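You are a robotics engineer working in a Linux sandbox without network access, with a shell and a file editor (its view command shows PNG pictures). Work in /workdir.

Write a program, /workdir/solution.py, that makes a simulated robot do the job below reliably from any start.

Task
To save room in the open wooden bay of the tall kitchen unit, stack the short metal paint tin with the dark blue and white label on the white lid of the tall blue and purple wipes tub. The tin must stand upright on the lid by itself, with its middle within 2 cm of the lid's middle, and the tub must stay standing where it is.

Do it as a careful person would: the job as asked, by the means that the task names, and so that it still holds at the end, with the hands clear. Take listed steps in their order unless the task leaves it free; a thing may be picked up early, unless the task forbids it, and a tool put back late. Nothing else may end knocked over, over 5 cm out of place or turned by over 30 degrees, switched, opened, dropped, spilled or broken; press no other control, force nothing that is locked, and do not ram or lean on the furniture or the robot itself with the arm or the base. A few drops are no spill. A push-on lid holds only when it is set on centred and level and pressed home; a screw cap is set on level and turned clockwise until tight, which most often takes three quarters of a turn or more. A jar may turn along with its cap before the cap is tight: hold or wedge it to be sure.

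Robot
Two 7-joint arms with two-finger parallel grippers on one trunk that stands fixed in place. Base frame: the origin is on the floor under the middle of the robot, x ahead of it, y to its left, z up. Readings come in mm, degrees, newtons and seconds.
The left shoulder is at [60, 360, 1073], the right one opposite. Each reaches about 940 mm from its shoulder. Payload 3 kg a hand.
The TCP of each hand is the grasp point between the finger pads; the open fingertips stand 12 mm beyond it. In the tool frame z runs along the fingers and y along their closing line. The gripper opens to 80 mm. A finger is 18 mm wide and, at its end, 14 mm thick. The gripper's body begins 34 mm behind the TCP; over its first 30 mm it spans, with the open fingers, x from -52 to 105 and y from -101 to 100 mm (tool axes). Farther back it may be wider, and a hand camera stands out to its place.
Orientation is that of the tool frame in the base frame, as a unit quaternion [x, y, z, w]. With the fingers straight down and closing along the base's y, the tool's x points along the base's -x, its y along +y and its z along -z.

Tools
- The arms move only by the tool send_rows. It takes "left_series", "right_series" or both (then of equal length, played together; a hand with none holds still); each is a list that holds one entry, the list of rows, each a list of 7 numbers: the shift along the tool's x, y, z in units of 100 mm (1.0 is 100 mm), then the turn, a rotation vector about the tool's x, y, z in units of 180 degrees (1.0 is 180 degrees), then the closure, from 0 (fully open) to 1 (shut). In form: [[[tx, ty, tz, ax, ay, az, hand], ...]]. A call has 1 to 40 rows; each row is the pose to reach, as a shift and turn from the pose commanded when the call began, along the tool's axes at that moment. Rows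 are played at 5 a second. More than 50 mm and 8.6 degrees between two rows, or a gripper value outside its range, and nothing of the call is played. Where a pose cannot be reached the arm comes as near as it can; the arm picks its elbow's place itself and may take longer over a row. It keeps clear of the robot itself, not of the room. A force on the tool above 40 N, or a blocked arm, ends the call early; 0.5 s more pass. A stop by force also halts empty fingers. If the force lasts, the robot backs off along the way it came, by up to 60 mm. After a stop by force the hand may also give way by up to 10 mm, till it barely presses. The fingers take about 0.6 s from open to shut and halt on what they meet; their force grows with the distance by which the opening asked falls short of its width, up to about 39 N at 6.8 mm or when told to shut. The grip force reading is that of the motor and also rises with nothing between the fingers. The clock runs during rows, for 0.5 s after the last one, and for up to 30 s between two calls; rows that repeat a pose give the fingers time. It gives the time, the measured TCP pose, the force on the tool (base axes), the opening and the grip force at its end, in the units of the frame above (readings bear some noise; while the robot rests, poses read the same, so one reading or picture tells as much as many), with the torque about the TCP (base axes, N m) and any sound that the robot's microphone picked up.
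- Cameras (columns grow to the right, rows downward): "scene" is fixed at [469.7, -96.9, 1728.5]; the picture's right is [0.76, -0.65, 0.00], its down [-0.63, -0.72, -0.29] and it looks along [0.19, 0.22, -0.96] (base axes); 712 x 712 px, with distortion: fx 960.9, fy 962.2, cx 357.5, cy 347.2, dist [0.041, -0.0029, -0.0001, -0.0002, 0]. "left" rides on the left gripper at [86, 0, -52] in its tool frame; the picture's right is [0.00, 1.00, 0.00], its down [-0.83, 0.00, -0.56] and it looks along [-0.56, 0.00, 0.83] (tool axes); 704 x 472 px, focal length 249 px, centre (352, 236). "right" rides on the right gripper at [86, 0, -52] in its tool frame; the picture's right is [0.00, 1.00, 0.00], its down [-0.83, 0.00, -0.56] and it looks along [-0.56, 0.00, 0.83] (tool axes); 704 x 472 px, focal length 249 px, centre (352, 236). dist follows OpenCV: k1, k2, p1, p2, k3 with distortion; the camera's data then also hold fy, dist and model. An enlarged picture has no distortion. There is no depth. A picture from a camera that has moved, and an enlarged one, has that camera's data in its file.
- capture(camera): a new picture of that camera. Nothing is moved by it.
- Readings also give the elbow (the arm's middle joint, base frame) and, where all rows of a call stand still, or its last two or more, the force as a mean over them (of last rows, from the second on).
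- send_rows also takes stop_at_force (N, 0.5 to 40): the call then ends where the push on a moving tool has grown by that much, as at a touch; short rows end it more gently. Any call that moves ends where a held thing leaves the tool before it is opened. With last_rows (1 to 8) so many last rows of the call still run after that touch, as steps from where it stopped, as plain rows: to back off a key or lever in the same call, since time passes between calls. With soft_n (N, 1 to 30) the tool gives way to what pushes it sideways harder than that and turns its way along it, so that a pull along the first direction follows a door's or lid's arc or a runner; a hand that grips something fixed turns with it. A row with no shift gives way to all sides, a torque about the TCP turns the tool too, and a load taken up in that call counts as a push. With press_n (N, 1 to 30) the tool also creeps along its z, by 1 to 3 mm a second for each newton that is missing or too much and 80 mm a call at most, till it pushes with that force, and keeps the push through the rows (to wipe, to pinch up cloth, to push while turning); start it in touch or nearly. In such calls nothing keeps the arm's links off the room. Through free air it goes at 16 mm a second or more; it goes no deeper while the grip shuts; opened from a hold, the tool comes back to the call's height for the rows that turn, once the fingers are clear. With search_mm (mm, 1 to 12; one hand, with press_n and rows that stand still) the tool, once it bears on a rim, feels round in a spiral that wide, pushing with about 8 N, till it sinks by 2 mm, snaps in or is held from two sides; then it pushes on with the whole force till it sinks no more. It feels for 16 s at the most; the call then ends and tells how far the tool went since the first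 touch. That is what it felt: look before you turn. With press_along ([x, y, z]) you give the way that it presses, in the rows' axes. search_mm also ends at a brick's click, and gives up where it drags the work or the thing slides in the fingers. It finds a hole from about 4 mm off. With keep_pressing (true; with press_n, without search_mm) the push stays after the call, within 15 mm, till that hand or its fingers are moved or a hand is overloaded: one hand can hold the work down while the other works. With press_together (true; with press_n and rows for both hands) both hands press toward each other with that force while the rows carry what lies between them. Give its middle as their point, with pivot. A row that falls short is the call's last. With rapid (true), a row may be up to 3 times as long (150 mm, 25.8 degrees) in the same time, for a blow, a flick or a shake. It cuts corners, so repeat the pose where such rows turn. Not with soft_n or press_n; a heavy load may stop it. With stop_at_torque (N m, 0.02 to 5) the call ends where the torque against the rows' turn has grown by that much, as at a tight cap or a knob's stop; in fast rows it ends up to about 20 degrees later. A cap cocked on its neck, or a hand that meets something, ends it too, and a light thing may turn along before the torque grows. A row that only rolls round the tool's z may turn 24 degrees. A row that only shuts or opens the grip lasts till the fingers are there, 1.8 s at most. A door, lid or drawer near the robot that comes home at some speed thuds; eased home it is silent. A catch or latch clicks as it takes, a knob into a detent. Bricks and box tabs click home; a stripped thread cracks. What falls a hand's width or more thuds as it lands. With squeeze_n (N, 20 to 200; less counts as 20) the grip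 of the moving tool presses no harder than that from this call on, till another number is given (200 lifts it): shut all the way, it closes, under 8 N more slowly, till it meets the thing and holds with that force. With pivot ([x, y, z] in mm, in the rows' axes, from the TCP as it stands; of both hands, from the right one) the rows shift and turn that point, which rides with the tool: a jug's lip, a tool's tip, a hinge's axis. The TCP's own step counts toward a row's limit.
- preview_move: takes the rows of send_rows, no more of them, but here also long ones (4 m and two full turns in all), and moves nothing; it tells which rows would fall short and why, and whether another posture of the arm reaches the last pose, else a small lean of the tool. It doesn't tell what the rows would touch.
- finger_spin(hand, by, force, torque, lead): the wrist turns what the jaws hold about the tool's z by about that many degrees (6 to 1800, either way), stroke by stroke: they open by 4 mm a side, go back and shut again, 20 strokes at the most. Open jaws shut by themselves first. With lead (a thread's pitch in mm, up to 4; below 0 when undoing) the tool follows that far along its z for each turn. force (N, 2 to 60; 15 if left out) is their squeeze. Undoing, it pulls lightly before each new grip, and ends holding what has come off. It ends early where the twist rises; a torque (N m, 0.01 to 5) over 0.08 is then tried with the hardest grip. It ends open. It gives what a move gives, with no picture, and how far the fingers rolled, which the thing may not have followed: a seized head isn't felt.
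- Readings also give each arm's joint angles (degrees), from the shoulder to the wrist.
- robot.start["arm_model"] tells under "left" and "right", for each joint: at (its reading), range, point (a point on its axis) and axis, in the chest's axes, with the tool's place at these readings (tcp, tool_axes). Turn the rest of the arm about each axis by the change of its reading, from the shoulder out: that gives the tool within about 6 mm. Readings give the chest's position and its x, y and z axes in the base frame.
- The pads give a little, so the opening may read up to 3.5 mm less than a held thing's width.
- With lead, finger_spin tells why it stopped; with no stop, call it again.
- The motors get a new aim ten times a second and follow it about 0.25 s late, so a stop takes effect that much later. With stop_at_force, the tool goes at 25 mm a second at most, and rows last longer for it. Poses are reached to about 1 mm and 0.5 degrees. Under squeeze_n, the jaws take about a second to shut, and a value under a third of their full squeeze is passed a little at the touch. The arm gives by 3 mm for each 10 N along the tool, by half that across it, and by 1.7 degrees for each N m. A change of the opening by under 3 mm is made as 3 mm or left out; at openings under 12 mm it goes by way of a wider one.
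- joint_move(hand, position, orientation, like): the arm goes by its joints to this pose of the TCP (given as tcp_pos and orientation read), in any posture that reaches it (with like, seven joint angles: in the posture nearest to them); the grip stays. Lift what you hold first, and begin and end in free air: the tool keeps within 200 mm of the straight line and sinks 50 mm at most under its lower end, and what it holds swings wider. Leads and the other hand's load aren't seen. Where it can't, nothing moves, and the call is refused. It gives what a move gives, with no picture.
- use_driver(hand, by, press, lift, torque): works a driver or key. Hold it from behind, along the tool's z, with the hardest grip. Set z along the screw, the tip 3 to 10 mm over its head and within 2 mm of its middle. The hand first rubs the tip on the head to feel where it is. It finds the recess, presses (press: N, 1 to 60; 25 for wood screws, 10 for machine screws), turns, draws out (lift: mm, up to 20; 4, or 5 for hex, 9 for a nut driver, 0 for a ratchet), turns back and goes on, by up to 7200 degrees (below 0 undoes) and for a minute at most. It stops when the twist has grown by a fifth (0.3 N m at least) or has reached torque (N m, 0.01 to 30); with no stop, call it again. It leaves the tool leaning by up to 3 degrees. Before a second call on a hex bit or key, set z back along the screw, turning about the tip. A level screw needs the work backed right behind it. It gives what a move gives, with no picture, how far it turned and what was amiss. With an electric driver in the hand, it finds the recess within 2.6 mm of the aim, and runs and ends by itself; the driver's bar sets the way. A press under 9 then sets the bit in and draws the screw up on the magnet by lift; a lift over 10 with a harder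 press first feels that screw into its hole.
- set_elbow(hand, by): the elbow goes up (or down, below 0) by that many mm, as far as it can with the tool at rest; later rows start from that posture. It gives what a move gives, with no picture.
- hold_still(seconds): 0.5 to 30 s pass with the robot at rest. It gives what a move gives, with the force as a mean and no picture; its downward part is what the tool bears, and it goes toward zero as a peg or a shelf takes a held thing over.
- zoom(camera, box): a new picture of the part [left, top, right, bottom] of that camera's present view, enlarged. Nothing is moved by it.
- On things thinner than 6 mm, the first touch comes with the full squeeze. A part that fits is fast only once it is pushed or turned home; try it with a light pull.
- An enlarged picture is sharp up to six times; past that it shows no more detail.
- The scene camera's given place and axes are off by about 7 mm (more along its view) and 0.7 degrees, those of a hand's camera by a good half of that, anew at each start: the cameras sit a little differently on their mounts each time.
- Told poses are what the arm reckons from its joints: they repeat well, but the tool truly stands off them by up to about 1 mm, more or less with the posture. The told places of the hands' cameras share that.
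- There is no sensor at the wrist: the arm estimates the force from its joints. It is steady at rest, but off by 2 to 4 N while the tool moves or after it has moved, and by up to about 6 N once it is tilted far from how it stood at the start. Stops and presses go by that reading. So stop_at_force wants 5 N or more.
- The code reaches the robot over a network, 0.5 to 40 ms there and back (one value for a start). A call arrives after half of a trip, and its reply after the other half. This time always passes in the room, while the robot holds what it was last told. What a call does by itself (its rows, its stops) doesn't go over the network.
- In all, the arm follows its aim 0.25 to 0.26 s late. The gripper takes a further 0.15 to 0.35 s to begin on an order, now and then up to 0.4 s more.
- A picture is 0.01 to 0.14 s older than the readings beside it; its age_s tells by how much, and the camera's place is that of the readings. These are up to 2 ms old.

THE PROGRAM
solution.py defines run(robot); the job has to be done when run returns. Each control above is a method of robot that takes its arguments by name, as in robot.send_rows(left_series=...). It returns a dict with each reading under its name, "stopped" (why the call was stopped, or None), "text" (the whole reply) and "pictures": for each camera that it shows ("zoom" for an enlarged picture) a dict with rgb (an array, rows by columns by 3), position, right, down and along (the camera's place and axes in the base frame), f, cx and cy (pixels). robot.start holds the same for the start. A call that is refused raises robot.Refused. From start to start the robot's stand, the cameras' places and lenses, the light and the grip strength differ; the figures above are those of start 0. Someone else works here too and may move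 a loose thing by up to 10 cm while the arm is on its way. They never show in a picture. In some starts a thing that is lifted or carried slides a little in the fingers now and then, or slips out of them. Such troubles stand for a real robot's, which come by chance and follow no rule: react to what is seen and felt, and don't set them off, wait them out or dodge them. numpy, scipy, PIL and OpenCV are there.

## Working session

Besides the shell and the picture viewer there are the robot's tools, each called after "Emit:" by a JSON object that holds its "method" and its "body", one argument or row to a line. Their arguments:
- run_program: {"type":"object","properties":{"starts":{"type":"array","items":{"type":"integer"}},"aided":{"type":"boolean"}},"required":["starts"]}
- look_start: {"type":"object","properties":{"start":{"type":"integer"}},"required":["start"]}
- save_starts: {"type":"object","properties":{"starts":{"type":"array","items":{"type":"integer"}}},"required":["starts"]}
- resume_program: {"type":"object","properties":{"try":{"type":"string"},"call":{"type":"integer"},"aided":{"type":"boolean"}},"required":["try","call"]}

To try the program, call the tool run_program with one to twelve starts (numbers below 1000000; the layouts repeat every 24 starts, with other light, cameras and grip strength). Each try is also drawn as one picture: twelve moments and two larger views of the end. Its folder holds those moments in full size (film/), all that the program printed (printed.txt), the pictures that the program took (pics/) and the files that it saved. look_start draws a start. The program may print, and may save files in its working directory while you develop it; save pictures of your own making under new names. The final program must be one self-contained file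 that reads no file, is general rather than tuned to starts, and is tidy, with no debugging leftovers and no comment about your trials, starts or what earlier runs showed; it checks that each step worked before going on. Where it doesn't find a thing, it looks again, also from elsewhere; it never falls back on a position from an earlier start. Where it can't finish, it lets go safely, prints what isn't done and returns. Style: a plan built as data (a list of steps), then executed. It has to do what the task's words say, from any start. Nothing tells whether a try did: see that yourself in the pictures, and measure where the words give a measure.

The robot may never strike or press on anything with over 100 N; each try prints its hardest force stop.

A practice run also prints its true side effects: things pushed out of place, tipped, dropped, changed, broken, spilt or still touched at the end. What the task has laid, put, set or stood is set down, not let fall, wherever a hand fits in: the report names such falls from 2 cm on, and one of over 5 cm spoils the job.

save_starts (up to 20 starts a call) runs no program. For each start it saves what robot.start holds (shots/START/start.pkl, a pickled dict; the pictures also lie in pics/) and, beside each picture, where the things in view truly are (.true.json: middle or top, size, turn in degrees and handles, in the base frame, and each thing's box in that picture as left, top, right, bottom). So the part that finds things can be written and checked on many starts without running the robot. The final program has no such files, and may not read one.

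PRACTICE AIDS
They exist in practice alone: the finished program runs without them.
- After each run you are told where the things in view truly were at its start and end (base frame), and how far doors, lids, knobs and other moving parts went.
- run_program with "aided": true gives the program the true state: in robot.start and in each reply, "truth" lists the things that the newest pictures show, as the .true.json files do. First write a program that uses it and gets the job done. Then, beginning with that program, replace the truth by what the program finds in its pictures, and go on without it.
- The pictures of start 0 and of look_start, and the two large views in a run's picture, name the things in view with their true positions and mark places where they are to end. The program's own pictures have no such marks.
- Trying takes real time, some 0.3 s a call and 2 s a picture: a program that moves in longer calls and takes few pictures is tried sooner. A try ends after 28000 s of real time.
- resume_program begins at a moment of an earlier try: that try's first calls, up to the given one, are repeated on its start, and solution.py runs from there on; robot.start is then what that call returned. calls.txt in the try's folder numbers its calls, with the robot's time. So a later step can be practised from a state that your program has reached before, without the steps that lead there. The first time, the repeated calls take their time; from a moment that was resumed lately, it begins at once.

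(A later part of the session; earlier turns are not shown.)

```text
## set stopped in row 10 (right hand): the force on the tool changed by as much as was asked; the commanded pose now lies on the row's line, as far along as the tool got []

start 8: the program ran to its end; ended at 14 s after 24 calls; force stops 0; side effects: none; picture: runs/004_start8/film.png
truly, at the start (base frame, mm): touch up paint tin middle [660.0, -25.0, 786.0], turned 0.0 degrees; wipes tub middle [670.0, 80.0, 835.0], turned -110.0 degrees; tape roll middle [670.0, -150.0, 766.0], turned 0.0 degrees; edging coil middle [700.0, -310.0, 760.0], turned 0.0 degrees; mitre glue pot middle [830.0, -200.0, 792.0], turned 0.0 degrees
truly, at the end (base frame, mm): touch up paint tin middle [661.0, -22.0, 786.0], turned 0.0 degrees; wipes tub middle [670.0, 80.0, 835.0], turned -110.0 degrees; tape roll middle [670.0, -150.0, 766.0], turned 0.0 degrees; mitre glue pot middle [830.0, -200.0, 792.0], turned 0.0 degrees; edging coil middle [700.0, -310.0, 760.0], turned 0.0 degrees
truly, parts that move: oven base door turns from 0 (shut) to 105 (open) degrees: 0 at the start, 0 to 0 on the way, 0 at the end
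, -76.7] [322.1, -272.0, 1247.0] [([660.0, -25.0, 786.0], 0), ([670.0, 80.0, 835.0], 0)]
shut_scene 9.8 [660.4, -25.3, 803.8] [0.2, 0.5, 1.2] [-0.04, -0.09, 0.11] 70.1 34.2 None ['scene'] [14.3, 43.5, 14.3, 100.1, 13.3, 30.4, -76.7] [322.1, -272.0, 1247.0] [([660.0, -25.0, 786.0], 0), ([670.0, 80.0, 835.0], 0)]
still 10.8 [660.4, -25.3, 803.8] [-0.4, 0.8, 1.2] [-0.15, -0.18, 0.12] 70.1 33.8 None [] [14.2, 43.5, 14.3, 100.2, 13.4, 30.4, -76.7] [322.1, -272.0, 1247.0] [([660.0, -25.0, 786.0], 0), ([670.0, 80.0, 835.0], 0)]
lift1 11.6 [660.4, -24.9, 815.6] [0.9, 1.5, -2.1] [0.02, -0.07, -0.01] 70.1 33.8 None [] [14.1, 42.2, 14.5, 100.4, 13.1, 31.6, -76.7] [318.3, -274.0, 1253.0] [([660.0, -25.0, 798.0], 0), ([670.0, 80.0, 835.0], 0)]
lift1_right 11.6 [660.4, -24.9, 815.6] [0.9, 1.5, -2.1] [0.02, -0.07, -0.01] 70.1 33.8 None ['right'] [14.1, 42.2, 14.5, 100.4, 13.1, 31.6, -76.7] [318.3, -274.0, 1253.0] [([660.0, -25.0, 798.0], 0), ([670.0, 80.0, 835.0], 0)]
lift1_scene 11.6 [660.4, -24.9, 815.6] [0.9, 1.5, -2.1] [0.02, -0.07, -0.01] 70.1 33.8 None ['scene'] [14.1, 42.2, 14.5, 100.4, 13.1, 31.6, -76.7] [318.3, -274.0, 1253.0] [([661.0, -25.0, 798.0], 0), ([670.0, 80.0, 835.0], 0)]
still 12.7 [660.6, -25.1, 815.9] [1.0, 1.2, -1.8] [0.04, -0.04, 0.01] 70.1 33.9 None [] [14.0, 42.2, 14.5, 100.4, 13.2, 31.6, -76.8] [318.3, -274.0, 1253.0] [([661.0, -25.0, 798.0], 0), ([670.0, 80.0, 835.0], 0)]
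lift2 13.8 [659.8, -24.6, 916.1] [-1.0, 0.4, 2.6] [0.1, -0.2, 0.09] 60.2 0.1 stopped in row 4 (right hand): the held thing left the tool; the commanded pose is now the measured one [] [14.4, 31.4, 13.7, 101.7, 14.2, 40.4, -74.7] [280.9, -283.1, 1300.9] [([661.0, -22.0, 786.0], 0), ([670.0, 80.0, 835.0], 0)]
lift2_right 13.8 [659.8, -24.6, 916.1] [-1.0, 0.4, 2.6] [0.1, -0.2, 0.09] 60.2 0.1 None ['right'] [14.4, 31.4, 13.7, 101.7, 14.2, 40.4, -74.7] [280.9, -283.1, 1300.9] [([661.0, -22.0, 786.0], 0), ([670.0, 80.0, 835.0], 0)]
lift2_scene 13.8 [659.8, -24.6, 916.1] [-1.0, 0.4, 2.6] [0.1, -0.2, 0.09] 60.2 0.1 None ['scene'] [14.4, 31.4, 13.7, 101.7, 14.2, 40.4, -74.7] [280.9, -283.1, 1300.9] [([661.0, -22.0, 786.0], 0), ([670.0, 80.0, 835.0], 0)]
lift2_left 13.8 [659.8, -24.6, 916.1] [-1.0, 0.4, 2.6] [0.1, -0.2, 0.09] 60.2 0.1 None ['left'] [14.4, 31.4, 13.7, 101.7, 14.2, 40.4, -74.7] [280.9, -283.1, 1300.9] [([661.0, -22.0, 786.0], 0), ([670.0, 80.0, 835.0], 0)]
## lift2 stopped in row 4 (right hand): the held thing left the tool; the commanded pose is now the measured one []

start 9: the program ran to its end; ended at 22 s after 40 calls; force stops 0; side effects: none; picture: runs/004_start9/film.png
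truly, at the start (base frame, mm): touch up paint tin middle [710.0, -25.0, 786.0], turned 0.0 degrees; wipes tub middle [720.0, 80.0, 835.0], turned -110.0 degrees
truly, at the end (base frame, mm): touch up paint tin middle [720.0, 81.0, 956.0], turned 0.0 degrees; wipes tub middle [720.0, 80.0, 835.0], turned -110.0 degrees; tape roll middle [720.0, -150.0, 766.0], turned 0.0 degrees
truly, parts that move: oven base door turns from 0 (shut) to 105 (open) degrees: 0 at the start, 0 to 0 on the way, 0 at the end
0]]
stopped in row 10 (right hand): the force on the tool changed by as much as was asked; the commanded pose now lies on the row's line, as far along as the tool got
open 19.8 [719.6, 80.2, 974.8] [0.0, 0.9, 1.0] [-0.17, 0.15, 0.11] 80.0 0.1 None [] [22.3, 47.4, 13.3, 65.7, 6.6, 58.7, -62.5] [318.0, -234.0, 1228.0] [([720.0, 81.0, 956.0], 0), ([720.0, 80.0, 835.0], 0)]
open_right 19.8 [719.6, 80.2, 974.8] [0.0, 0.9, 1.0] [-0.17, 0.15, 0.11] 80.0 0.1 None ['right'] [22.3, 47.4, 13.3, 65.7, 6.6, 58.7, -62.5] [318.0, -234.0, 1228.0] [([720.0, 81.0, 956.0], 0), ([720.0, 80.0, 835.0], 0)]
open_scene 19.8 [719.6, 80.2, 974.8] [0.0, 0.9, 1.0] [-0.17, 0.15, 0.11] 80.0 0.1 None ['scene'] [22.3, 47.4, 13.3, 65.7, 6.6, 58.7, -62.5] [318.0, -234.0, 1228.0] [([720.0, 81.0, 956.0], 0), ([720.0, 80.0, 835.0], 0)]
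up 21.0 [720.6, 58.1, 1040.4] [-0.8, 1.0, 0.0] [-0.14, 0.04, -0.18] 80.0 0.1 None [] [20.0, 42.0, 14.1, 65.5, 7.4, 64.3, -63.0] [308.0, -249.0, 1254.1] [([720.0, 81.0, 956.0], 0), ([720.0, 80.0, 835.0], 0)]
up_right 21.0 [720.6, 58.1, 1040.4] [-0.8, 1.0, 0.0] [-0.14, 0.04, -0.18] 80.0 0.1 None ['right'] [20.0, 42.0, 14.1, 65.5, 7.4, 64.3, -63.0] [308.0, -249.0, 1254.1] [([720.0, 81.0, 956.0], 0), ([720.0, 80.0, 835.0], 0)]
up_scene 21.0 [720.6, 58.1, 1040.4] [-0.8, 1.0, 0.0] [-0.14, 0.04, -0.18] 80.0 0.1 None ['scene'] [20.0, 42.0, 14.1, 65.5, 7.4, 64.3, -63.0] [308.0, -249.0, 1254.1] [([720.0, 81.0, 956.0], 0), ([720.0, 80.0, 835.0], 0)]
away 22.4 [700.6, -18.9, 1104.6] [0.2, 1.6, 0.1] [-0.22, 0.2, 0.06] 80.0 0.1 None [] [13.3, 27.6, 14.4, 78.9, 10.2, 66.2, -67.5] [266.9, -289.9, 1316.0] [([720.0, 81.0, 956.0], 0), ([720.0, 80.0, 835.0], 0)]
away_right 22.4 [700.6, -18.9, 1104.6] [0.2, 1.6, 0.1] [-0.22, 0.2, 0.06] 80.0 0.1 None ['right'] [13.3, 27.6, 14.4, 78.9, 10.2, 66.2, -67.5] [266.9, -289.9, 1316.0] [([720.0, 81.0, 956.0], 0), ([720.0, 80.0, 835.0], 0)]
away_scene 22.4 [700.6, -18.9, 1104.6] [0.2, 1.6, 0.1] [-0.22, 0.2, 0.06] 80.0 0.1 None ['scene'] [13.3, 27.6, 14.4, 78.9, 10.2, 66.2, -67.5] [266.9, -289.9, 1316.0] [([720.0, 81.0, 956.0], 0), ([720.0, 80.0, 835.0], 0)]
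away_left 22.4 [700.6, -18.9, 1104.6] [0.2, 1.6, 0.1] [-0.22, 0.2, 0.06] 80.0 0.1 None ['left'] [13.3, 27.6, 14.4, 78.9, 10.2, 66.2, -67.5] [266.9, -289.9, 1316.0] [([720.0, 81.0, 956.0], 0), ([720.0, 80.0, 835.0], 0)]
## set stopped in row 10 (right hand): the force on the tool changed by as much as was asked; the commanded pose now lies on the row's line, as far along as the tool got []

start 11: the program ran to its end; ended at 23 s after 40 calls; force stops 0; side effects: none; picture: runs/004_start11/film.png
truly, at the start (base frame, mm): touch up paint tin middle [660.0, -25.0, 786.0], turned 0.0 degrees; wipes tub middle [670.0, 80.0, 835.0], turned -110.0 degrees; edging coil middle [700.0, -310.0, 760.0], turned 0.0 degrees; tape roll middle [670.0, -150.0, 766.0], turned 0.0 degrees; mitre glue pot middle [830.0, -200.0, 792.0], turned 0.0 degrees
truly, at the end (base frame, mm): touch up paint tin middle [671.0, 81.0, 956.0], turned 0.0 degrees; wipes tub middle [670.0, 80.0, 835.0], turned -110.0 degrees; tape roll middle [670.0, -150.0, 766.0], turned 0.0 degrees; mitre glue pot middle [830.0, -200.0, 792.0], turned 0.0 degrees
truly, parts that move: oven base door turns from 0 (shut) to 105 (open) degrees: 0 at the start, 0 to 0 on the way, 0 at the end
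pped in row 11 (right hand): the force on the tool changed by as much as was asked; the commanded pose now lies on the row's line, as far along as the tool got
open 20.0 [670.5, 80.4, 974.2] [1.2, -1.6, 1.2] [-0.02, 0.05, 0.33] 80.0 0.0 None [] [22.2, 37.5, 14.2, 83.0, 8.5, 50.4, -62.1] [288.8, -245.0, 1275.1] [([671.0, 81.0, 956.0], 0), ([670.0, 80.0, 835.0], 0)]
open_right 20.0 [670.5, 80.4, 974.2] [1.2, -1.6, 1.2] [-0.02, 0.05, 0.33] 80.0 0.0 None ['right'] [22.2, 37.5, 14.2, 83.0, 8.5, 50.4, -62.1] [288.8, -245.0, 1275.1] [([671.0, 81.0, 956.0], 0), ([670.0, 80.0, 835.0], 0)]
open_scene 20.0 [670.5, 80.4, 974.2] [1.2, -1.6, 1.2] [-0.02, 0.05, 0.33] 80.0 0.0 None ['scene'] [22.2, 37.5, 14.2, 83.0, 8.5, 50.4, -62.1] [288.8, -245.0, 1275.1] [([671.0, 81.0, 956.0], 0), ([670.0, 80.0, 835.0], 0)]
up 21.3 [670.6, 58.3, 1040.8] [0.2, 0.4, -0.8] [-0.13, -0.07, 0.08] 80.0 0.0 None [] [19.9, 31.9, 14.7, 82.1, 9.1, 57.7, -62.2] [272.8, -260.0, 1299.1] [([671.0, 81.0, 956.0], 0), ([670.0, 80.0, 835.0], 0)]
up_right 21.3 [670.6, 58.3, 1040.8] [0.2, 0.4, -0.8] [-0.13, -0.07, 0.08] 80.0 0.0 None ['right'] [19.9, 31.9, 14.7, 82.1, 9.1, 57.7, -62.2] [272.8, -260.0, 1299.1] [([671.0, 81.0, 956.0], 0), ([670.0, 80.0, 835.0], 0)]
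up_scene 21.3 [670.6, 58.3, 1040.8] [0.2, 0.4, -0.8] [-0.13, -0.07, 0.08] 80.0 0.0 None ['scene'] [19.9, 31.9, 14.7, 82.1, 9.1, 57.7, -62.2] [272.8, -260.0, 1299.1] [([671.0, 81.0, 956.0], 0), ([670.0, 80.0, 835.0], 0)]
away 22.8 [650.1, -20.0, 1103.5] [0.5, -0.1, 0.7] [-0.01, 0.1, 0.15] 80.0 0.0 None [] [13.4, 18.5, 14.9, 92.6, 12.5, 61.7, -68.3] [226.2, -299.1, 1346.8] [([671.0, 81.0, 956.0], 0), ([670.0, 80.0, 835.0], 0)]
away_right 22.8 [650.1, -20.0, 1103.5] [0.5, -0.1, 0.7] [-0.01, 0.1, 0.15] 80.0 0.0 None ['right'] [13.4, 18.5, 14.9, 92.6, 12.5, 61.7, -68.3] [226.2, -299.1, 1346.8] [([671.0, 81.0, 956.0], 0), ([670.0, 80.0, 835.0], 0)]
away_scene 22.8 [650.1, -20.0, 1103.5] [0.5, -0.1, 0.7] [-0.01, 0.1, 0.15] 80.0 0.0 None ['scene'] [13.4, 18.5, 14.9, 92.6, 12.5, 61.7, -68.3] [226.2, -299.1, 1346.8] [([671.0, 81.0, 956.0], 0), ([670.0, 80.0, 835.0], 0)]
away_left 22.8 [650.1, -20.0, 1103.5] [0.5, -0.1, 0.7] [-0.01, 0.1, 0.15] 80.0 0.0 None ['left'] [13.4, 18.5, 14.9, 92.6, 12.5, 61.7, -68.3] [226.2, -299.1, 1346.8] [([671.0, 81.0, 956.0], 0), ([670.0, 80.0, 835.0], 0)]
## set stopped in row 11 (right hand): the force on the tool changed by as much as was asked; the commanded pose now lies on the row's line, as far along as the tool got []

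start 16: the program ran to its end; ended at 15 s after 24 calls; force stops 0; side effects: none; picture: runs/004_start16/film.png
truly, at the start (base frame, mm): touch up paint tin middle [660.0, -25.0, 786.0], turned 0.0 degrees; wipes tub middle [670.0, 80.0, 835.0], turned -110.0 degrees; edging coil middle [700.0, -310.0, 760.0], turned 0.0 degrees; tape roll middle [670.0, -150.0, 766.0], turned 0.0 degrees
truly, at the end (base frame, mm): touch up paint tin middle [620.0, -26.0, 786.0], turned 0.0 degrees; wipes tub middle [670.0, 80.0, 835.0], turned -110.0 degrees; tape roll middle [670.0, -150.0, 766.0], turned 0.0 degrees; mitre glue pot middle [830.0, -200.0, 792.0], turned 0.0 degrees; edging coil middle [700.0, -310.0, 760.0], turned 0.0 degrees
truly, parts that move: oven base door turns from 0 (shut) to 105 (open) degrees: 0 at the start, 0 to 0 on the way, 0 at the end
30.5, -76.9] [322.1, -271.9, 1247.0] [([660.0, -25.0, 786.0], 0), ([670.0, 80.0, 835.0], 0)]
shut_scene 10.2 [659.9, -25.0, 804.2] [1.0, 0.5, -0.2] [-0.11, 0.14, 0.21] 70.0 25.4 None ['scene'] [14.4, 43.5, 14.2, 100.2, 13.3, 30.5, -76.9] [322.1, -271.9, 1247.0] [([660.0, -25.0, 786.0], 0), ([670.0, 80.0, 835.0], 0)]
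still 11.3 [659.9, -25.0, 804.2] [1.7, 0.6, -1.0] [0.01, 0.21, 0.23] 70.0 26.1 None [] [14.4, 43.5, 14.2, 100.2, 13.2, 30.5, -76.8] [322.1, -271.9, 1247.0] [([660.0, -25.0, 786.0], 0), ([670.0, 80.0, 835.0], 0)]
lift1 12.2 [659.4, -24.9, 815.9] [0.2, -0.4, -2.3] [0.0, 0.01, -0.02] 70.0 25.6 None [] [14.2, 42.1, 14.3, 100.7, 13.2, 31.4, -76.5] [318.1, -273.8, 1254.0] [([660.0, -25.0, 798.0], 0), ([670.0, 80.0, 835.0], 0)]
lift1_right 12.2 [659.4, -24.9, 815.9] [0.2, -0.4, -2.3] [0.0, 0.01, -0.02] 70.0 25.6 None ['right'] [14.2, 42.1, 14.3, 100.7, 13.2, 31.4, -76.5] [318.1, -273.8, 1254.0] [([660.0, -25.0, 798.0], 0), ([670.0, 80.0, 835.0], 0)]
lift1_scene 12.2 [659.4, -24.9, 815.9] [0.2, -0.4, -2.3] [0.0, 0.01, -0.02] 70.0 25.6 None ['scene'] [14.2, 42.1, 14.3, 100.7, 13.2, 31.4, -76.5] [318.1, -273.8, 1254.0] [([660.0, -25.0, 798.0], 0), ([670.0, 80.0, 835.0], 0)]
still 13.3 [659.5, -24.8, 815.7] [0.2, -0.4, -2.3] [0.0, 0.01, -0.02] 70.0 25.7 None [] [14.2, 42.1, 14.3, 100.7, 13.2, 31.3, -76.5] [318.1, -273.8, 1254.0] [([660.0, -25.0, 798.0], 0), ([670.0, 80.0, 835.0], 0)]
lift2 15.3 [659.6, -25.0, 993.3] [0.8, 1.0, 0.0] [-0.13, 0.05, 0.09] 39.1 0.1 stopped in row 6 (right hand): the held thing left the tool; the commanded pose is now the measured one [] [14.1, 25.0, 13.8, 99.4, 13.7, 48.9, -72.1] [254.8, -291.0, 1326.2] [([620.0, -26.0, 786.0], 0), ([670.0, 80.0, 835.0], 0)]
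lift2_right 15.3 [659.6, -25.0, 993.3] [0.8, 1.0, 0.0] [-0.13, 0.05, 0.09] 39.1 0.1 None ['right'] [14.1, 25.0, 13.8, 99.4, 13.7, 48.9, -72.1] [254.8, -291.0, 1326.2] [([620.0, -26.0, 786.0], 0), ([670.0, 80.0, 835.0], 0)]
lift2_scene 15.3 [659.6, -25.0, 993.3] [0.8, 1.0, 0.0] [-0.13, 0.05, 0.09] 39.1 0.1 None ['scene'] [14.1, 25.0, 13.8, 99.4, 13.7, 48.9, -72.1] [254.8, -291.0, 1326.2] [([620.0, -26.0, 786.0], 0), ([670.0, 80.0, 835.0], 0)]
lift2_left 15.3 [659.6, -25.0, 993.3] [0.8, 1.0, 0.0] [-0.13, 0.05, 0.09] 39.1 0.1 None ['left'] [14.1, 25.0, 13.8, 99.4, 13.7, 48.9, -72.1] [254.8, -291.0, 1326.2] [([620.0, -26.0, 786.0], 0), ([670.0, 80.0, 835.0], 0)]
## lift2 stopped in row 6 (right hand): the held thing left the tool; the commanded pose is now the measured one []

start 21: the program ran to its end; ended at 15 s after 24 calls; force stops 0; side effects: none; picture: runs/004_start21/film.png
truly, at the start (base frame, mm): touch up paint tin middle [710.0, -75.0, 786.0], turned 0.0 degrees; wipes tub middle [720.0, 30.0, 835.0], turned -110.0 degrees; tape roll middle [720.0, -200.0, 766.0], turned 0.0 degrees
truly, at the end (base frame, mm): touch up paint tin middle [706.0, -75.0, 786.0], turned 0.0 degrees; wipes tub middle [720.0, 30.0, 835.0], turned -110.0 degrees; tape roll middle [720.0, -200.0, 766.0], turned 0.0 degrees; mitre glue pot middle [880.0, -250.0, 792.0], turned 0.0 degrees; edging coil middle [750.0, -360.0, 760.0], turned 0.0 degrees
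truly, parts that move: oven base door turns from 0 (shut) to 105 (open) degrees: 0 at the start, 0 to 0 on the way, 0 at the end
8] [337.8, -290.9, 1229.0] [([709.0, -75.0, 786.0], 0), ([720.0, 30.0, 835.0], 0)]
shut_scene 10.0 [709.3, -75.6, 803.9] [-0.4, -1.6, 0.5] [0.17, -0.14, 0.02] 69.8 25.3 None ['scene'] [10.4, 47.1, 12.8, 92.6, 13.3, 36.0, -81.8] [337.8, -290.9, 1229.0] [([709.0, -75.0, 786.0], 0), ([720.0, 30.0, 835.0], 0)]
still 11.1 [709.3, -75.6, 803.9] [-2.1, -2.1, 2.0] [0.25, -0.15, 0.03] 69.8 24.8 None [] [10.4, 47.1, 12.8, 92.6, 13.3, 36.0, -81.8] [337.8, -290.9, 1229.0] [([709.0, -75.0, 786.0], 0), ([720.0, 30.0, 835.0], 0)]
lift1 11.8 [709.8, -75.8, 815.7] [-0.7, -1.5, -4.4] [0.2, -0.1, -0.07] 69.8 25.3 None [] [10.2, 45.8, 12.8, 93.0, 13.2, 37.0, -81.5] [335.0, -292.0, 1235.9] [([710.0, -75.0, 798.0], 0), ([720.0, 30.0, 835.0], 0)]
lift1_right 11.8 [709.8, -75.8, 815.7] [-0.7, -1.5, -4.4] [0.2, -0.1, -0.07] 69.8 25.3 None ['right'] [10.2, 45.8, 12.8, 93.0, 13.2, 37.0, -81.5] [335.0, -292.0, 1235.9] [([710.0, -75.0, 798.0], 0), ([720.0, 30.0, 835.0], 0)]
lift1_scene 11.8 [709.8, -75.8, 815.7] [-0.7, -1.5, -4.4] [0.2, -0.1, -0.07] 69.8 25.3 None ['scene'] [10.2, 45.8, 12.8, 93.0, 13.2, 37.0, -81.5] [335.0, -292.0, 1235.9] [([710.0, -75.0, 798.0], 0), ([720.0, 30.0, 835.0], 0)]
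still 12.9 [709.8, -75.7, 816.1] [-0.5, -1.7, -4.2] [0.2, -0.07, -0.08] 69.8 24.6 None [] [10.2, 45.7, 12.9, 93.0, 13.2, 37.0, -81.5] [335.0, -292.0, 1235.9] [([710.0, -75.0, 798.0], 0), ([720.0, 30.0, 835.0], 0)]
lift2 14.4 [709.2, -75.9, 920.9] [-0.2, 0.9, -0.3] [-0.03, 0.01, 0.04] 0.0 19.4 stopped in row 4 (right hand): the held thing left the tool; the commanded pose is now the measured one [] [10.6, 35.0, 12.0, 94.1, 14.2, 46.0, -79.4] [299.9, -298.1, 1285.9] [([706.0, -75.0, 786.0], 0), ([720.0, 30.0, 835.0], 0)]
lift2_right 14.4 [709.2, -75.9, 920.9] [-0.2, 0.9, -0.3] [-0.03, 0.01, 0.04] 0.0 19.4 None ['right'] [10.6, 35.0, 12.0, 94.1, 14.2, 46.0, -79.4] [299.9, -298.1, 1285.9] [([706.0, -75.0, 786.0], 0), ([720.0, 30.0, 835.0], 0)]
lift2_scene 14.4 [709.2, -75.9, 920.9] [-0.2, 0.9, -0.3] [-0.03, 0.01, 0.04] 0.0 19.4 None ['scene'] [10.6, 35.0, 12.0, 94.1, 14.2, 46.0, -79.4] [299.9, -298.1, 1285.9] [([706.0, -75.0, 786.0], 0), ([720.0, 30.0, 835.0], 0)]
lift2_left 14.4 [709.2, -75.9, 920.9] [-0.2, 0.9, -0.3] [-0.03, 0.01, 0.04] 0.0 19.4 None ['left'] [10.6, 35.0, 12.0, 94.1, 14.2, 46.0, -79.4] [299.9, -298.1, 1285.9] [([706.0, -75.0, 786.0], 0), ([720.0, 30.0, 835.0], 0)]
## lift2 stopped in row 4 (right hand): the held thing left the tool; the commanded pose is now the measured one []
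```

```bash
cd /workdir; cp solution.py explore1.py; for d in runs/004*; do echo -n "$d "; grep '^still' $d/printed.txt | head -1| awk '{print $12,$13}'; done | tr '\n' ';'
cat > solution.py <<'E'
import pickle
import numpy as np
from scipy.spatial.transform import Rotation as R

def orient(az, lean):
    a, l = np.radians([az, lean])
    d = np.array([np.cos(a), np.sin(a), 0]); up = np.array([0, 0, 1.])
    z = -(up*np.cos(l) + d*np.sin(l)); x = d*np.cos(l) - up*np.sin(l)
    return np.column_stack([x, np.cross(z, x), z])
TIN='touch up paint tin'
def run(robot):
    st = {'r': robot.start, 'g': 0.0, 'T': {}}
    log = []; f=open('log.txt','w')
    def note(tag, r):
        st['r'] = {**st['r'], **r}
        for t in (r.get('truth') or {}).get('things', []) if isinstance(r.get('truth'), dict) else r.get('truth') or []:
            o=st['T'].get(t['name'])
            if o and (t['name']!=TIN or st['g']==0) and np.linalg.norm(np.subtract(o['centre'],t['centre']))>4: print('MOVED',tag,t['name'],o['centre'],t['centre'],t['yaw'])
            st['T'][t['name']] = t
        q = st['r']
        print(tag, q['time'], q['right_tcp_pos'], q['right_ft_force'], q['right_grip_width'], q['right_grasp_force'], r['stopped'],
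              [(t['centre'], t['tilt']) for n, t in st['T'].items() if 'tin' in n or 'tub' in n], file=f)
        log.append((tag, r))
    def move(tag, p, M, g=None, step=30, **kw):
        p0 = np.array(st['r']['right_tcp_pos']); M0 = R.from_quat(st['r']['right_orientation']).as_matrix()
        t = M0.T@(np.array(p)-p0); w = R.from_matrix(M0.T@M).as_rotvec()
        n = int(max(1, np.ceil(np.linalg.norm(t)/step), np.ceil(np.degrees(np.linalg.norm(w))/7)))
        if g is not None: st['g'] = g
        rows = [[*(t*k/n/100), *(w*k/n/np.pi), st['g']] for k in range(1, n+1)]
        r = robot.send_rows(right_series=[[list(map(float, x)) for x in rows]], **kw); note(tag, r); return r
    def cap(tag, cams=('right',)):
        for c in cams: note(tag+'_'+c, robot.capture(camera=c))
    note('start', robot.start)
    tin = lambda: np.array(st['T'][TIN]['centre'])
    tub = lambda: np.array(st['T']['wipes tub']['centre'])
    tcp = lambda: np.array(st['r']['right_tcp_pos'])
    M = orient(-90, 18)
    def lost(tag):
        off=tcp()-tin()
        if np.linalg.norm(off-[0,0,18])>2.5 or st['T'][TIN]['tilt']: print('SLIP',tag,'tcp',(tcp()-t0).round(),'tin',tin()-t0,'tilt',st['T'][TIN]['tilt'],st['r']['right_grip_width'])
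        return np.linalg.norm(off)>45 or st['r']['right_grip_width']<60
    t0=tin()
    for k in range(3):
        move('survey', tin()*[1,1,0]+[-20, -50, 1016], M, g=0); cap('survey')
        if st['T'][TIN]['tilt']>10 or tin()[2]<700: cap('lost',('scene','left')); break
        move('hover', tin()+[0, -8, 70], M); cap('hover')
        move('down', tin()+[0, 0, 18], M, stop_at_force=8)
        move('shut', tcp(), M, g=1)
        if k==0: print('F',st['r']['right_grasp_force'])
        move('lift2', tcp()*[1,1,0]+[0, 0, 990], M, step=20)
        if lost('lift'): continue
        cap('lift2')
        off = tcp()-tin()
        move('over', tub()+off+[0, 0, 85+36+15], M, step=20)
        if lost('over'): move('up', tcp()-M[:, 2]*70, M,g=0); continue
        cap('over')
        move('set', tub()+off+[0, 0, 85+36-6], M, step=2, stop_at_force=5)
        lost('set')
        p = tcp()
        move('open', p, M, g=0)
        move('up', p-M[:, 2]*70, M); cap('up')
        break
    f.close()
    pickle.dump(log, open('log.pkl', 'wb'))
E
cp solution.py explore2.py
```

```text
runs/004_start1 70.1 20.1;runs/004_start11 69.9 26.5;runs/004_start16 70.0 26.1;runs/004_start2 69.9 38.2;runs/004_start21 69.8 24.8;runs/004_start3 69.9 26.0;runs/004_start4 69.9 42.7;runs/004_start5 70.0 20.9;runs/004_start6 70.0 25.9;runs/004_start7 69.9 41.0;runs/004_start8 70.1 33.8;runs/004_start9 70.0 43.0;
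```

Emit:
{"method": "run_program", "body": {
  "starts": [8,16,21,10,12,13,14,15,17,18,19,20],
  "aided": true
}}

```text
start 8: the program ran to its end; ended at 28 s after 21 calls; force stops 0; side effects: none; picture: runs/005_start8/film.png
truly, at the start (base frame, mm): touch up paint tin middle [660.0, -25.0, 786.0], turned 0.0 degrees; wipes tub middle [670.0, 80.0, 835.0], turned -110.0 degrees; tape roll middle [670.0, -150.0, 766.0], turned 0.0 degrees; edging coil middle [700.0, -310.0, 760.0], turned 0.0 degrees; mitre glue pot middle [830.0, -200.0, 792.0], turned 0.0 degrees
truly, at the end (base frame, mm): touch up paint tin middle [670.0, 81.0, 956.0], turned 0.0 degrees; wipes tub middle [670.0, 80.0, 835.0], turned -110.0 degrees; tape roll middle [670.0, -150.0, 766.0], turned 0.0 degrees; mitre glue pot middle [830.0, -200.0, 792.0], turned 0.0 degrees
truly, parts that move: oven base door turns from 0 (shut) to 105 (open) degrees: 0 at the start, 0 to 0 on the way, 0 at the end
F 33.5
SLIP lift tcp [ -0.  -0. 154.] tin [-22.  20.   0.] tilt 0 26.2
SLIP over tcp [ 10. 106. 205.] tin [ 10. 105. 186.] tilt 1 70.1

start 16: the program ran to its end; ended at 19 s after 14 calls; force stops 0; side effects: none; picture: runs/005_start16/film.png
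truly, at the start (base frame, mm): touch up paint tin middle [660.0, -25.0, 786.0], turned 0.0 degrees; wipes tub middle [670.0, 80.0, 835.0], turned -110.0 degrees; edging coil middle [700.0, -310.0, 760.0], turned 0.0 degrees; tape roll middle [670.0, -150.0, 766.0], turned 0.0 degrees
truly, at the end (base frame, mm): touch up paint tin middle [670.0, 80.0, 956.0], turned 0.0 degrees; wipes tub middle [670.0, 80.0, 835.0], turned -110.0 degrees; tape roll middle [670.0, -150.0, 766.0], turned 0.0 degrees; mitre glue pot middle [830.0, -200.0, 792.0], turned 0.0 degrees
truly, parts that move: oven base door turns from 0 (shut) to 105 (open) degrees: 0 at the start, 0 to 0 on the way, 0 at the end
F 26.2
SLIP over tcp [ 10. 104. 202.] tin [ 11. 104. 184.] tilt 1 70.0

start 21: the program ran to its end; ended at 19 s after 14 calls; force stops 0; side effects: none; picture: runs/005_start21/film.png
truly, at the start (base frame, mm): touch up paint tin middle [710.0, -75.0, 786.0], turned 0.0 degrees; wipes tub middle [720.0, 30.0, 835.0], turned -110.0 degrees; tape roll middle [720.0, -200.0, 766.0], turned 0.0 degrees
truly, at the end (base frame, mm): touch up paint tin middle [720.0, 30.0, 956.0], turned -1.0 degrees; wipes tub middle [720.0, 30.0, 835.0], turned -110.0 degrees; tape roll middle [720.0, -200.0, 766.0], turned 0.0 degrees; mitre glue pot middle [880.0, -250.0, 792.0], turned 0.0 degrees
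truly, parts that move: oven base door turns from 0 (shut) to 105 (open) degrees: 0 at the start, 0 to 0 on the way, 0 at the end
F 25.3

start 10: the program ran to its end; ended at 19 s after 14 calls; force stops 0; side effects: none; picture: runs/005_start10/film.png
truly, at the start (base frame, mm): touch up paint tin middle [660.0, -75.0, 786.0], turned 0.0 degrees; wipes tub middle [670.0, 30.0, 835.0], turned -110.0 degrees
truly, at the end (base frame, mm): touch up paint tin middle [671.0, 30.0, 956.0], turned 0.0 degrees; wipes tub middle [670.0, 30.0, 835.0], turned -110.0 degrees; tape roll middle [670.0, -200.0, 766.0], turned 0.0 degrees; mitre glue pot middle [830.0, -250.0, 792.0], turned 0.0 degrees
truly, parts that move: oven base door turns from 0 (shut) to 105 (open) degrees: 0 at the start, 0 to 0 on the way, 0 at the end
F 29.9
SLIP over tcp [ 10. 104. 204.] tin [ 10. 105. 186.] tilt 1 70.0

start 12: the program ran to its end; ended at 19 s after 14 calls; force stops 0; side effects: none; picture: runs/005_start12/film.png
truly, at the start (base frame, mm): touch up paint tin middle [710.0, -25.0, 786.0], turned 0.0 degrees; wipes tub middle [720.0, 80.0, 835.0], turned -110.0 degrees; edging coil middle [750.0, -310.0, 760.0], turned 0.0 degrees; tape roll middle [720.0, -150.0, 766.0], turned 0.0 degrees
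truly, at the end (base frame, mm): touch up paint tin middle [720.0, 80.0, 956.0], turned 0.0 degrees; wipes tub middle [720.0, 80.0, 835.0], turned -110.0 degrees; tape roll middle [720.0, -150.0, 766.0], turned 0.0 degrees; mitre glue pot middle [880.0, -200.0, 792.0], turned 0.0 degrees
truly, parts that move: oven base door turns from 0 (shut) to 105 (open) degrees: 0 at the start, 0 to 0 on the way, 0 at the end
F 24.1

start 13: the program ran to its end; ended at 19 s after 14 calls; force stops 0; side effects: none; picture: runs/005_start13/film.png
truly, at the start (base frame, mm): touch up paint tin middle [660.0, -75.0, 786.0], turned 0.0 degrees; wipes tub middle [670.0, 30.0, 835.0], turned -110.0 degrees
truly, at the end (base frame, mm): touch up paint tin middle [670.0, 30.0, 956.0], turned 0.0 degrees; wipes tub middle [670.0, 30.0, 835.0], turned -110.0 degrees; tape roll middle [670.0, -200.0, 766.0], turned 0.0 degrees; mitre glue pot middle [830.0, -250.0, 792.0], turned 0.0 degrees
truly, parts that move: oven base door turns from 0 (shut) to 105 (open) degrees: 0 at the start, 0 to 0 on the way, 0 at the end
F 38.6
SLIP lift tcp [  0.  -0. 204.] tin [  0.   0. 186.] tilt 1 70.0

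start 14: the program ran to its end; ended at 29 s after 21 calls; force stops 0; side effects: none; picture: runs/005_start14/film.png
truly, at the start (base frame, mm): touch up paint tin middle [660.0, -25.0, 786.0], turned 0.0 degrees; wipes tub middle [670.0, 80.0, 835.0], turned -110.0 degrees; tape roll middle [670.0, -150.0, 766.0], turned 0.0 degrees
truly, at the end (base frame, mm): touch up paint tin middle [670.0, 80.0, 956.0], turned 1.0 degrees; wipes tub middle [670.0, 80.0, 835.0], turned -110.0 degrees; tape roll middle [670.0, -150.0, 766.0], turned 0.0 degrees; mitre glue pot middle [830.0, -200.0, 792.0], turned 0.0 degrees
truly, parts that move: oven base door turns from 0 (shut) to 105 (open) degrees: 0 at the start, 0 to 0 on the way, 0 at the end
F 41.1
SLIP lift tcp [ -0.  -1. 204.] tin [38.  0.  0.] tilt 0 20.1

start 15: the program ran to its end; ended at 29 s after 21 calls; force stops 0; side effects: none; picture: runs/005_start15/film.png
truly, at the start (base frame, mm): touch up paint tin middle [660.0, -25.0, 786.0], turned 0.0 degrees; wipes tub middle [670.0, 80.0, 835.0], turned -110.0 degrees; tape roll middle [670.0, -150.0, 766.0], turned 0.0 degrees; edging coil middle [700.0, -310.0, 760.0], turned 0.0 degrees; mitre glue pot middle [830.0, -200.0, 792.0], turned 0.0 degrees
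truly, at the end (base frame, mm): touch up paint tin middle [644.0, -30.0, 786.0], turned 10.0 degrees; wipes tub middle [670.0, 80.0, 835.0], turned -110.0 degrees; tape roll middle [670.0, -150.0, 766.0], turned 0.0 degrees; mitre glue pot middle [830.0, -200.0, 792.0], turned 0.0 degrees; edging coil middle [700.0, -310.0, 760.0], turned 0.0 degrees
truly, parts that move: oven base door turns from 0 (shut) to 105 (open) degrees: 0 at the start, 0 to 0 on the way, 0 at the end
F 31.7
SLIP lift tcp [ -0.   0. 144.] tin [-11.  -3.   0.] tilt 0 0.0
SLIP lift tcp [-10.  -3.  89.] tin [-11.  -3.   0.] tilt 0 0.0
SLIP lift tcp [-10.  -3.  99.] tin [-16.  -5.   0.] tilt 0 0.0

start 17: the program ran to its end; ended at 28 s after 21 calls; force stops 0; side effects: none; picture: runs/005_start17/film.png
truly, at the start (base frame, mm): touch up paint tin middle [660.0, -25.0, 786.0], turned 0.0 degrees; wipes tub middle [670.0, 80.0, 835.0], turned -110.0 degrees
truly, at the end (base frame, mm): touch up paint tin middle [670.0, 81.0, 956.0], turned -1.0 degrees; wipes tub middle [670.0, 80.0, 835.0], turned -110.0 degrees; tape roll middle [670.0, -150.0, 766.0], turned 0.0 degrees; mitre glue pot middle [830.0, -200.0, 792.0], turned 0.0 degrees
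truly, parts that move: oven base door turns from 0 (shut) to 105 (open) degrees: 0 at the start, 0 to 0 on the way, 0 at the end
F 33.9
SLIP lift tcp [ 0.  0. 94.] tin [3. 3. 0.] tilt 0 59.8

start 18: the program ran to its end; ended at 19 s after 14 calls; force stops 0; side effects: none; picture: runs/005_start18/film.png
truly, at the start (base frame, mm): touch up paint tin middle [660.0, -25.0, 786.0], turned 0.0 degrees; wipes tub middle [670.0, 80.0, 835.0], turned -110.0 degrees; tape roll middle [670.0, -150.0, 766.0], turned 0.0 degrees; edging coil middle [700.0, -310.0, 760.0], turned 0.0 degrees; mitre glue pot middle [830.0, -200.0, 792.0], turned 0.0 degrees
truly, at the end (base frame, mm): touch up paint tin middle [670.0, 80.0, 956.0], turned 0.0 degrees; wipes tub middle [670.0, 80.0, 835.0], turned -110.0 degrees; tape roll middle [670.0, -150.0, 766.0], turned 0.0 degrees; mitre glue pot middle [830.0, -200.0, 792.0], turned 0.0 degrees
truly, parts that move: oven base door turns from 0 (shut) to 105 (open) degrees: 0 at the start, 0 to 0 on the way, 0 at the end
F 27.2

start 19: the program ran to its end; ended at 18 s after 14 calls; force stops 0; side effects: none; picture: runs/005_start19/film.png
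truly, at the start (base frame, mm): touch up paint tin middle [660.0, -25.0, 786.0], turned 0.0 degrees; wipes tub middle [670.0, 80.0, 835.0], turned -110.0 degrees; tape roll middle [670.0, -150.0, 766.0], turned 0.0 degrees
truly, at the end (base frame, mm): touch up paint tin middle [670.0, 80.0, 956.0], turned 0.0 degrees; wipes tub middle [670.0, 80.0, 835.0], turned -110.0 degrees; tape roll middle [670.0, -150.0, 766.0], turned 0.0 degrees; mitre glue pot middle [830.0, -200.0, 792.0], turned 0.0 degrees
truly, parts that move: oven base door turns from 0 (shut) to 105 (open) degrees: 0 at the start, 0 to 0 on the way, 0 at the end
F 35.6
SLIP over tcp [ 10. 105. 203.] tin [ 11. 104. 185.] tilt 1 70.0

start 20: the program ran to its end; ended at 19 s after 14 calls; force stops 0; side effects: none; picture: runs/005_start20/film.png
truly, at the start (base frame, mm): touch up paint tin middle [660.0, -25.0, 786.0], turned 0.0 degrees; wipes tub middle [670.0, 80.0, 835.0], turned -110.0 degrees; tape roll middle [670.0, -150.0, 766.0], turned 0.0 degrees
truly, at the end (base frame, mm): touch up paint tin middle [670.0, 81.0, 956.0], turned 0.0 degrees; wipes tub middle [670.0, 80.0, 835.0], turned -110.0 degrees; tape roll middle [670.0, -150.0, 766.0], turned 0.0 degrees; mitre glue pot middle [830.0, -200.0, 792.0], turned 0.0 degrees
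truly, parts that move: oven base door turns from 0 (shut) to 105 (open) degrees: 0 at the start, 0 to 0 on the way, 0 at the end
F 32.7
```

Emit:
{"method": "run_program", "body": {
  "starts": [22,23,24,25,26,27,28,29,30,31,32,33],
  "aided": true
}}

```text
start 22: the program ran to its end; ended at 19 s after 14 calls; force stops 0; side effects: none; picture: runs/006_start22/film.png
truly, at the start (base frame, mm): touch up paint tin middle [660.0, -25.0, 786.0], turned 0.0 degrees; wipes tub middle [670.0, 80.0, 835.0], turned -110.0 degrees; tape roll middle [670.0, -150.0, 766.0], turned 0.0 degrees
truly, at the end (base frame, mm): touch up paint tin middle [670.0, 81.0, 956.0], turned 0.0 degrees; wipes tub middle [670.0, 80.0, 835.0], turned -110.0 degrees; tape roll middle [670.0, -150.0, 766.0], turned 0.0 degrees; mitre glue pot middle [830.0, -200.0, 792.0], turned 0.0 degrees
truly, parts that move: oven base door turns from 0 (shut) to 105 (open) degrees: 0 at the start, 0 to 0 on the way, 0 at the end
F 38.9

start 23: the program ran to its end; ended at 19 s after 14 calls; force stops 0; side effects: none; picture: runs/006_start23/film.png
truly, at the start (base frame, mm): touch up paint tin middle [660.0, -25.0, 786.0], turned 0.0 degrees; wipes tub middle [670.0, 80.0, 835.0], turned -110.0 degrees; tape roll middle [670.0, -150.0, 766.0], turned 0.0 degrees; edging coil middle [700.0, -310.0, 760.0], turned 0.0 degrees; mitre glue pot middle [830.0, -200.0, 792.0], turned 0.0 degrees
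truly, at the end (base frame, mm): touch up paint tin middle [671.0, 80.0, 956.0], turned 0.0 degrees; wipes tub middle [670.0, 80.0, 835.0], turned -110.0 degrees; tape roll middle [670.0, -150.0, 766.0], turned 0.0 degrees; mitre glue pot middle [830.0, -200.0, 792.0], turned 0.0 degrees
truly, parts that move: oven base door turns from 0 (shut) to 105 (open) degrees: 0 at the start, 0 to 0 on the way, 0 at the end
F 26.3

start 24: the program ran to its end; ended at 18 s after 14 calls; force stops 0; side effects: none; picture: runs/006_start24/film.png
truly, at the start (base frame, mm): touch up paint tin middle [710.0, -25.0, 786.0], turned 0.0 degrees; wipes tub middle [720.0, 80.0, 835.0], turned -110.0 degrees
truly, at the end (base frame, mm): touch up paint tin middle [720.0, 81.0, 956.0], turned 0.0 degrees; wipes tub middle [720.0, 80.0, 835.0], turned -110.0 degrees; tape roll middle [720.0, -150.0, 766.0], turned 0.0 degrees; mitre glue pot middle [880.0, -200.0, 792.0], turned 0.0 degrees
truly, parts that move: oven base door turns from 0 (shut) to 105 (open) degrees: 0 at the start, 0 to 0 on the way, 0 at the end
F 27.5

start 25: the program ran to its end; ended at 19 s after 14 calls; force stops 0; side effects: none; picture: runs/006_start25/film.png
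truly, at the start (base frame, mm): touch up paint tin middle [660.0, -75.0, 786.0], turned 0.0 degrees; wipes tub middle [670.0, 30.0, 835.0], turned -110.0 degrees
truly, at the end (base frame, mm): touch up paint tin middle [669.0, 30.0, 956.0], turned 0.0 degrees; wipes tub middle [670.0, 30.0, 835.0], turned -110.0 degrees; tape roll middle [670.0, -200.0, 766.0], turned 0.0 degrees; mitre glue pot middle [830.0, -250.0, 792.0], turned 0.0 degrees
truly, parts that move: oven base door turns from 0 (shut) to 105 (open) degrees: 0 at the start, 0 to 0 on the way, 0 at the end
F 28.1

start 26: the program ran to its end; ended at 19 s after 14 calls; force stops 0; side effects: none; picture: runs/006_start26/film.png
truly, at the start (base frame, mm): touch up paint tin middle [660.0, -25.0, 786.0], turned 0.0 degrees; wipes tub middle [670.0, 80.0, 835.0], turned -110.0 degrees; tape roll middle [670.0, -150.0, 766.0], turned 0.0 degrees; edging coil middle [700.0, -310.0, 760.0], turned 0.0 degrees; mitre glue pot middle [830.0, -200.0, 792.0], turned 0.0 degrees
truly, at the end (base frame, mm): touch up paint tin middle [670.0, 80.0, 956.0], turned 0.0 degrees; wipes tub middle [670.0, 80.0, 835.0], turned -110.0 degrees; tape roll middle [670.0, -150.0, 766.0], turned 0.0 degrees; mitre glue pot middle [830.0, -200.0, 792.0], turned 0.0 degrees
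truly, parts that move: oven base door turns from 0 (shut) to 105 (open) degrees: 0 at the start, 0 to 0 on the way, 0 at the end
F 37.0

start 27: the program ran to its end; ended at 19 s after 14 calls; force stops 0; side effects: none; picture: runs/006_start27/film.png
truly, at the start (base frame, mm): touch up paint tin middle [710.0, -25.0, 786.0], turned 0.0 degrees; wipes tub middle [720.0, 80.0, 835.0], turned -110.0 degrees; tape roll middle [720.0, -150.0, 766.0], turned 0.0 degrees
truly, at the end (base frame, mm): touch up paint tin middle [720.0, 80.0, 956.0], turned 0.0 degrees; wipes tub middle [720.0, 80.0, 835.0], turned -110.0 degrees; tape roll middle [720.0, -150.0, 766.0], turned 0.0 degrees; mitre glue pot middle [880.0, -200.0, 792.0], turned 0.0 degrees
truly, parts that move: oven base door turns from 0 (shut) to 105 (open) degrees: 0 at the start, 0 to 0 on the way, 0 at the end
F 22.7

start 28: the program ran to its end; ended at 18 s after 14 calls; force stops 0; side effects: none; picture: runs/006_start28/film.png
truly, at the start (base frame, mm): touch up paint tin middle [660.0, -75.0, 786.0], turned 0.0 degrees; wipes tub middle [670.0, 30.0, 835.0], turned -110.0 degrees; tape roll middle [670.0, -200.0, 766.0], turned 0.0 degrees; edging coil middle [700.0, -360.0, 760.0], turned 0.0 degrees
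truly, at the end (base frame, mm): touch up paint tin middle [670.0, 30.0, 956.0], turned 0.0 degrees; wipes tub middle [670.0, 30.0, 835.0], turned -110.0 degrees; tape roll middle [670.0, -200.0, 766.0], turned 0.0 degrees
truly, parts that move: oven base door turns from 0 (shut) to 105 (open) degrees: 0 at the start, 0 to 0 on the way, 0 at the end
F 30.2

start 29: the program ran to its end; ended at 18 s after 14 calls; force stops 0; side effects: none; picture: runs/006_start29/film.png
truly, at the start (base frame, mm): touch up paint tin middle [660.0, -25.0, 786.0], turned 0.0 degrees; wipes tub middle [670.0, 80.0, 835.0], turned -110.0 degrees; tape roll middle [670.0, -150.0, 766.0], turned 0.0 degrees; edging coil middle [700.0, -310.0, 760.0], turned 0.0 degrees
truly, at the end (base frame, mm): touch up paint tin middle [670.0, 80.0, 956.0], turned 0.0 degrees; wipes tub middle [670.0, 80.0, 835.0], turned -110.0 degrees; tape roll middle [670.0, -150.0, 766.0], turned 0.0 degrees; mitre glue pot middle [830.0, -200.0, 792.0], turned 0.0 degrees
truly, parts that move: oven base door turns from 0 (shut) to 105 (open) degrees: 0 at the start, 0 to 0 on the way, 0 at the end
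F 41.0

start 30: the program ran to its end; ended at 29 s after 21 calls; force stops 0; side effects: none; picture: runs/006_start30/film.png
truly, at the start (base frame, mm): touch up paint tin middle [710.0, -25.0, 786.0], turned 0.0 degrees; wipes tub middle [720.0, 80.0, 835.0], turned -110.0 degrees
truly, at the end (base frame, mm): touch up paint tin middle [720.0, 80.0, 956.0], turned 1.0 degrees; wipes tub middle [720.0, 80.0, 835.0], turned -110.0 degrees; tape roll middle [720.0, -150.0, 766.0], turned 0.0 degrees; mitre glue pot middle [880.0, -200.0, 792.0], turned 0.0 degrees
truly, parts that move: oven base door turns from 0 (shut) to 105 (open) degrees: 0 at the start, 0 to 0 on the way, 0 at the end
F 42.3
SLIP lift tcp [  0.   1. 204.] tin [32. -3.  0.] tilt 0 20.5
SLIP over tcp [ 10. 104. 203.] tin [ 10. 105. 185.] tilt 1 69.9

start 31: the program ran to its end; ended at 38 s after 28 calls; force stops 0; side effects: none; picture: runs/006_start31/film.png
truly, at the start (base frame, mm): touch up paint tin middle [660.0, -75.0, 786.0], turned 0.0 degrees; wipes tub middle [670.0, 30.0, 835.0], turned -110.0 degrees; edging coil middle [700.0, -360.0, 760.0], turned 0.0 degrees; tape roll middle [670.0, -200.0, 766.0], turned 0.0 degrees
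truly, at the end (base frame, mm): touch up paint tin middle [670.0, 30.0, 956.0], turned -2.0 degrees; wipes tub middle [670.0, 30.0, 835.0], turned -110.0 degrees; tape roll middle [670.0, -200.0, 766.0], turned 0.0 degrees; mitre glue pot middle [830.0, -250.0, 792.0], turned 0.0 degrees
truly, parts that move: oven base door turns from 0 (shut) to 105 (open) degrees: 0 at the start, 0 to 0 on the way, 0 at the end
F 35.1
SLIP lift tcp [  0.  -1. 136.] tin [-40.  25.   0.] tilt 0 30.6
SLIP lift tcp [-40.  25. 204.] tin [-10.  23.   0.] tilt 0 60.0
SLIP lift tcp [-11.  23. 203.] tin [-11.  24. 186.] tilt 1 70.1
SLIP over tcp [ 10. 104. 203.] tin [ 10. 104. 185.] tilt 1 70.1

start 32: the program ran to its end; ended at 19 s after 14 calls; force stops 0; side effects: none; picture: runs/006_start32/film.png
truly, at the start (base frame, mm): touch up paint tin middle [660.0, -25.0, 786.0], turned 0.0 degrees; wipes tub middle [670.0, 80.0, 835.0], turned -110.0 degrees; edging coil middle [700.0, -310.0, 760.0], turned 0.0 degrees; tape roll middle [670.0, -150.0, 766.0], turned 0.0 degrees
truly, at the end (base frame, mm): touch up paint tin middle [670.0, 81.0, 956.0], turned 0.0 degrees; wipes tub middle [670.0, 80.0, 835.0], turned -110.0 degrees; tape roll middle [670.0, -150.0, 766.0], turned 0.0 degrees; mitre glue pot middle [830.0, -200.0, 792.0], turned 0.0 degrees
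truly, parts that move: oven base door turns from 0 (shut) to 105 (open) degrees: 0 at the start, 0 to 0 on the way, 0 at the end
F 45.3

start 33: the program ran to its end; ended at 19 s after 14 calls; force stops 0; side effects: none; picture: runs/006_start33/film.png
truly, at the start (base frame, mm): touch up paint tin middle [710.0, -25.0, 786.0], turned 0.0 degrees; wipes tub middle [720.0, 80.0, 835.0], turned -110.0 degrees; tape roll middle [720.0, -150.0, 766.0], turned 0.0 degrees; edging coil middle [750.0, -310.0, 760.0], turned 0.0 degrees; mitre glue pot middle [880.0, -200.0, 792.0], turned 0.0 degrees
truly, at the end (base frame, mm): touch up paint tin middle [720.0, 80.0, 956.0], turned 0.0 degrees; wipes tub middle [720.0, 80.0, 835.0], turned -110.0 degrees; tape roll middle [720.0, -150.0, 766.0], turned 0.0 degrees; mitre glue pot middle [880.0, -200.0, 792.0], turned 0.0 degrees
truly, parts that move: oven base door turns from 0 (shut) to 105 (open) degrees: 0 at the start, 0 to 0 on the way, 0 at the end
F 34.5
```

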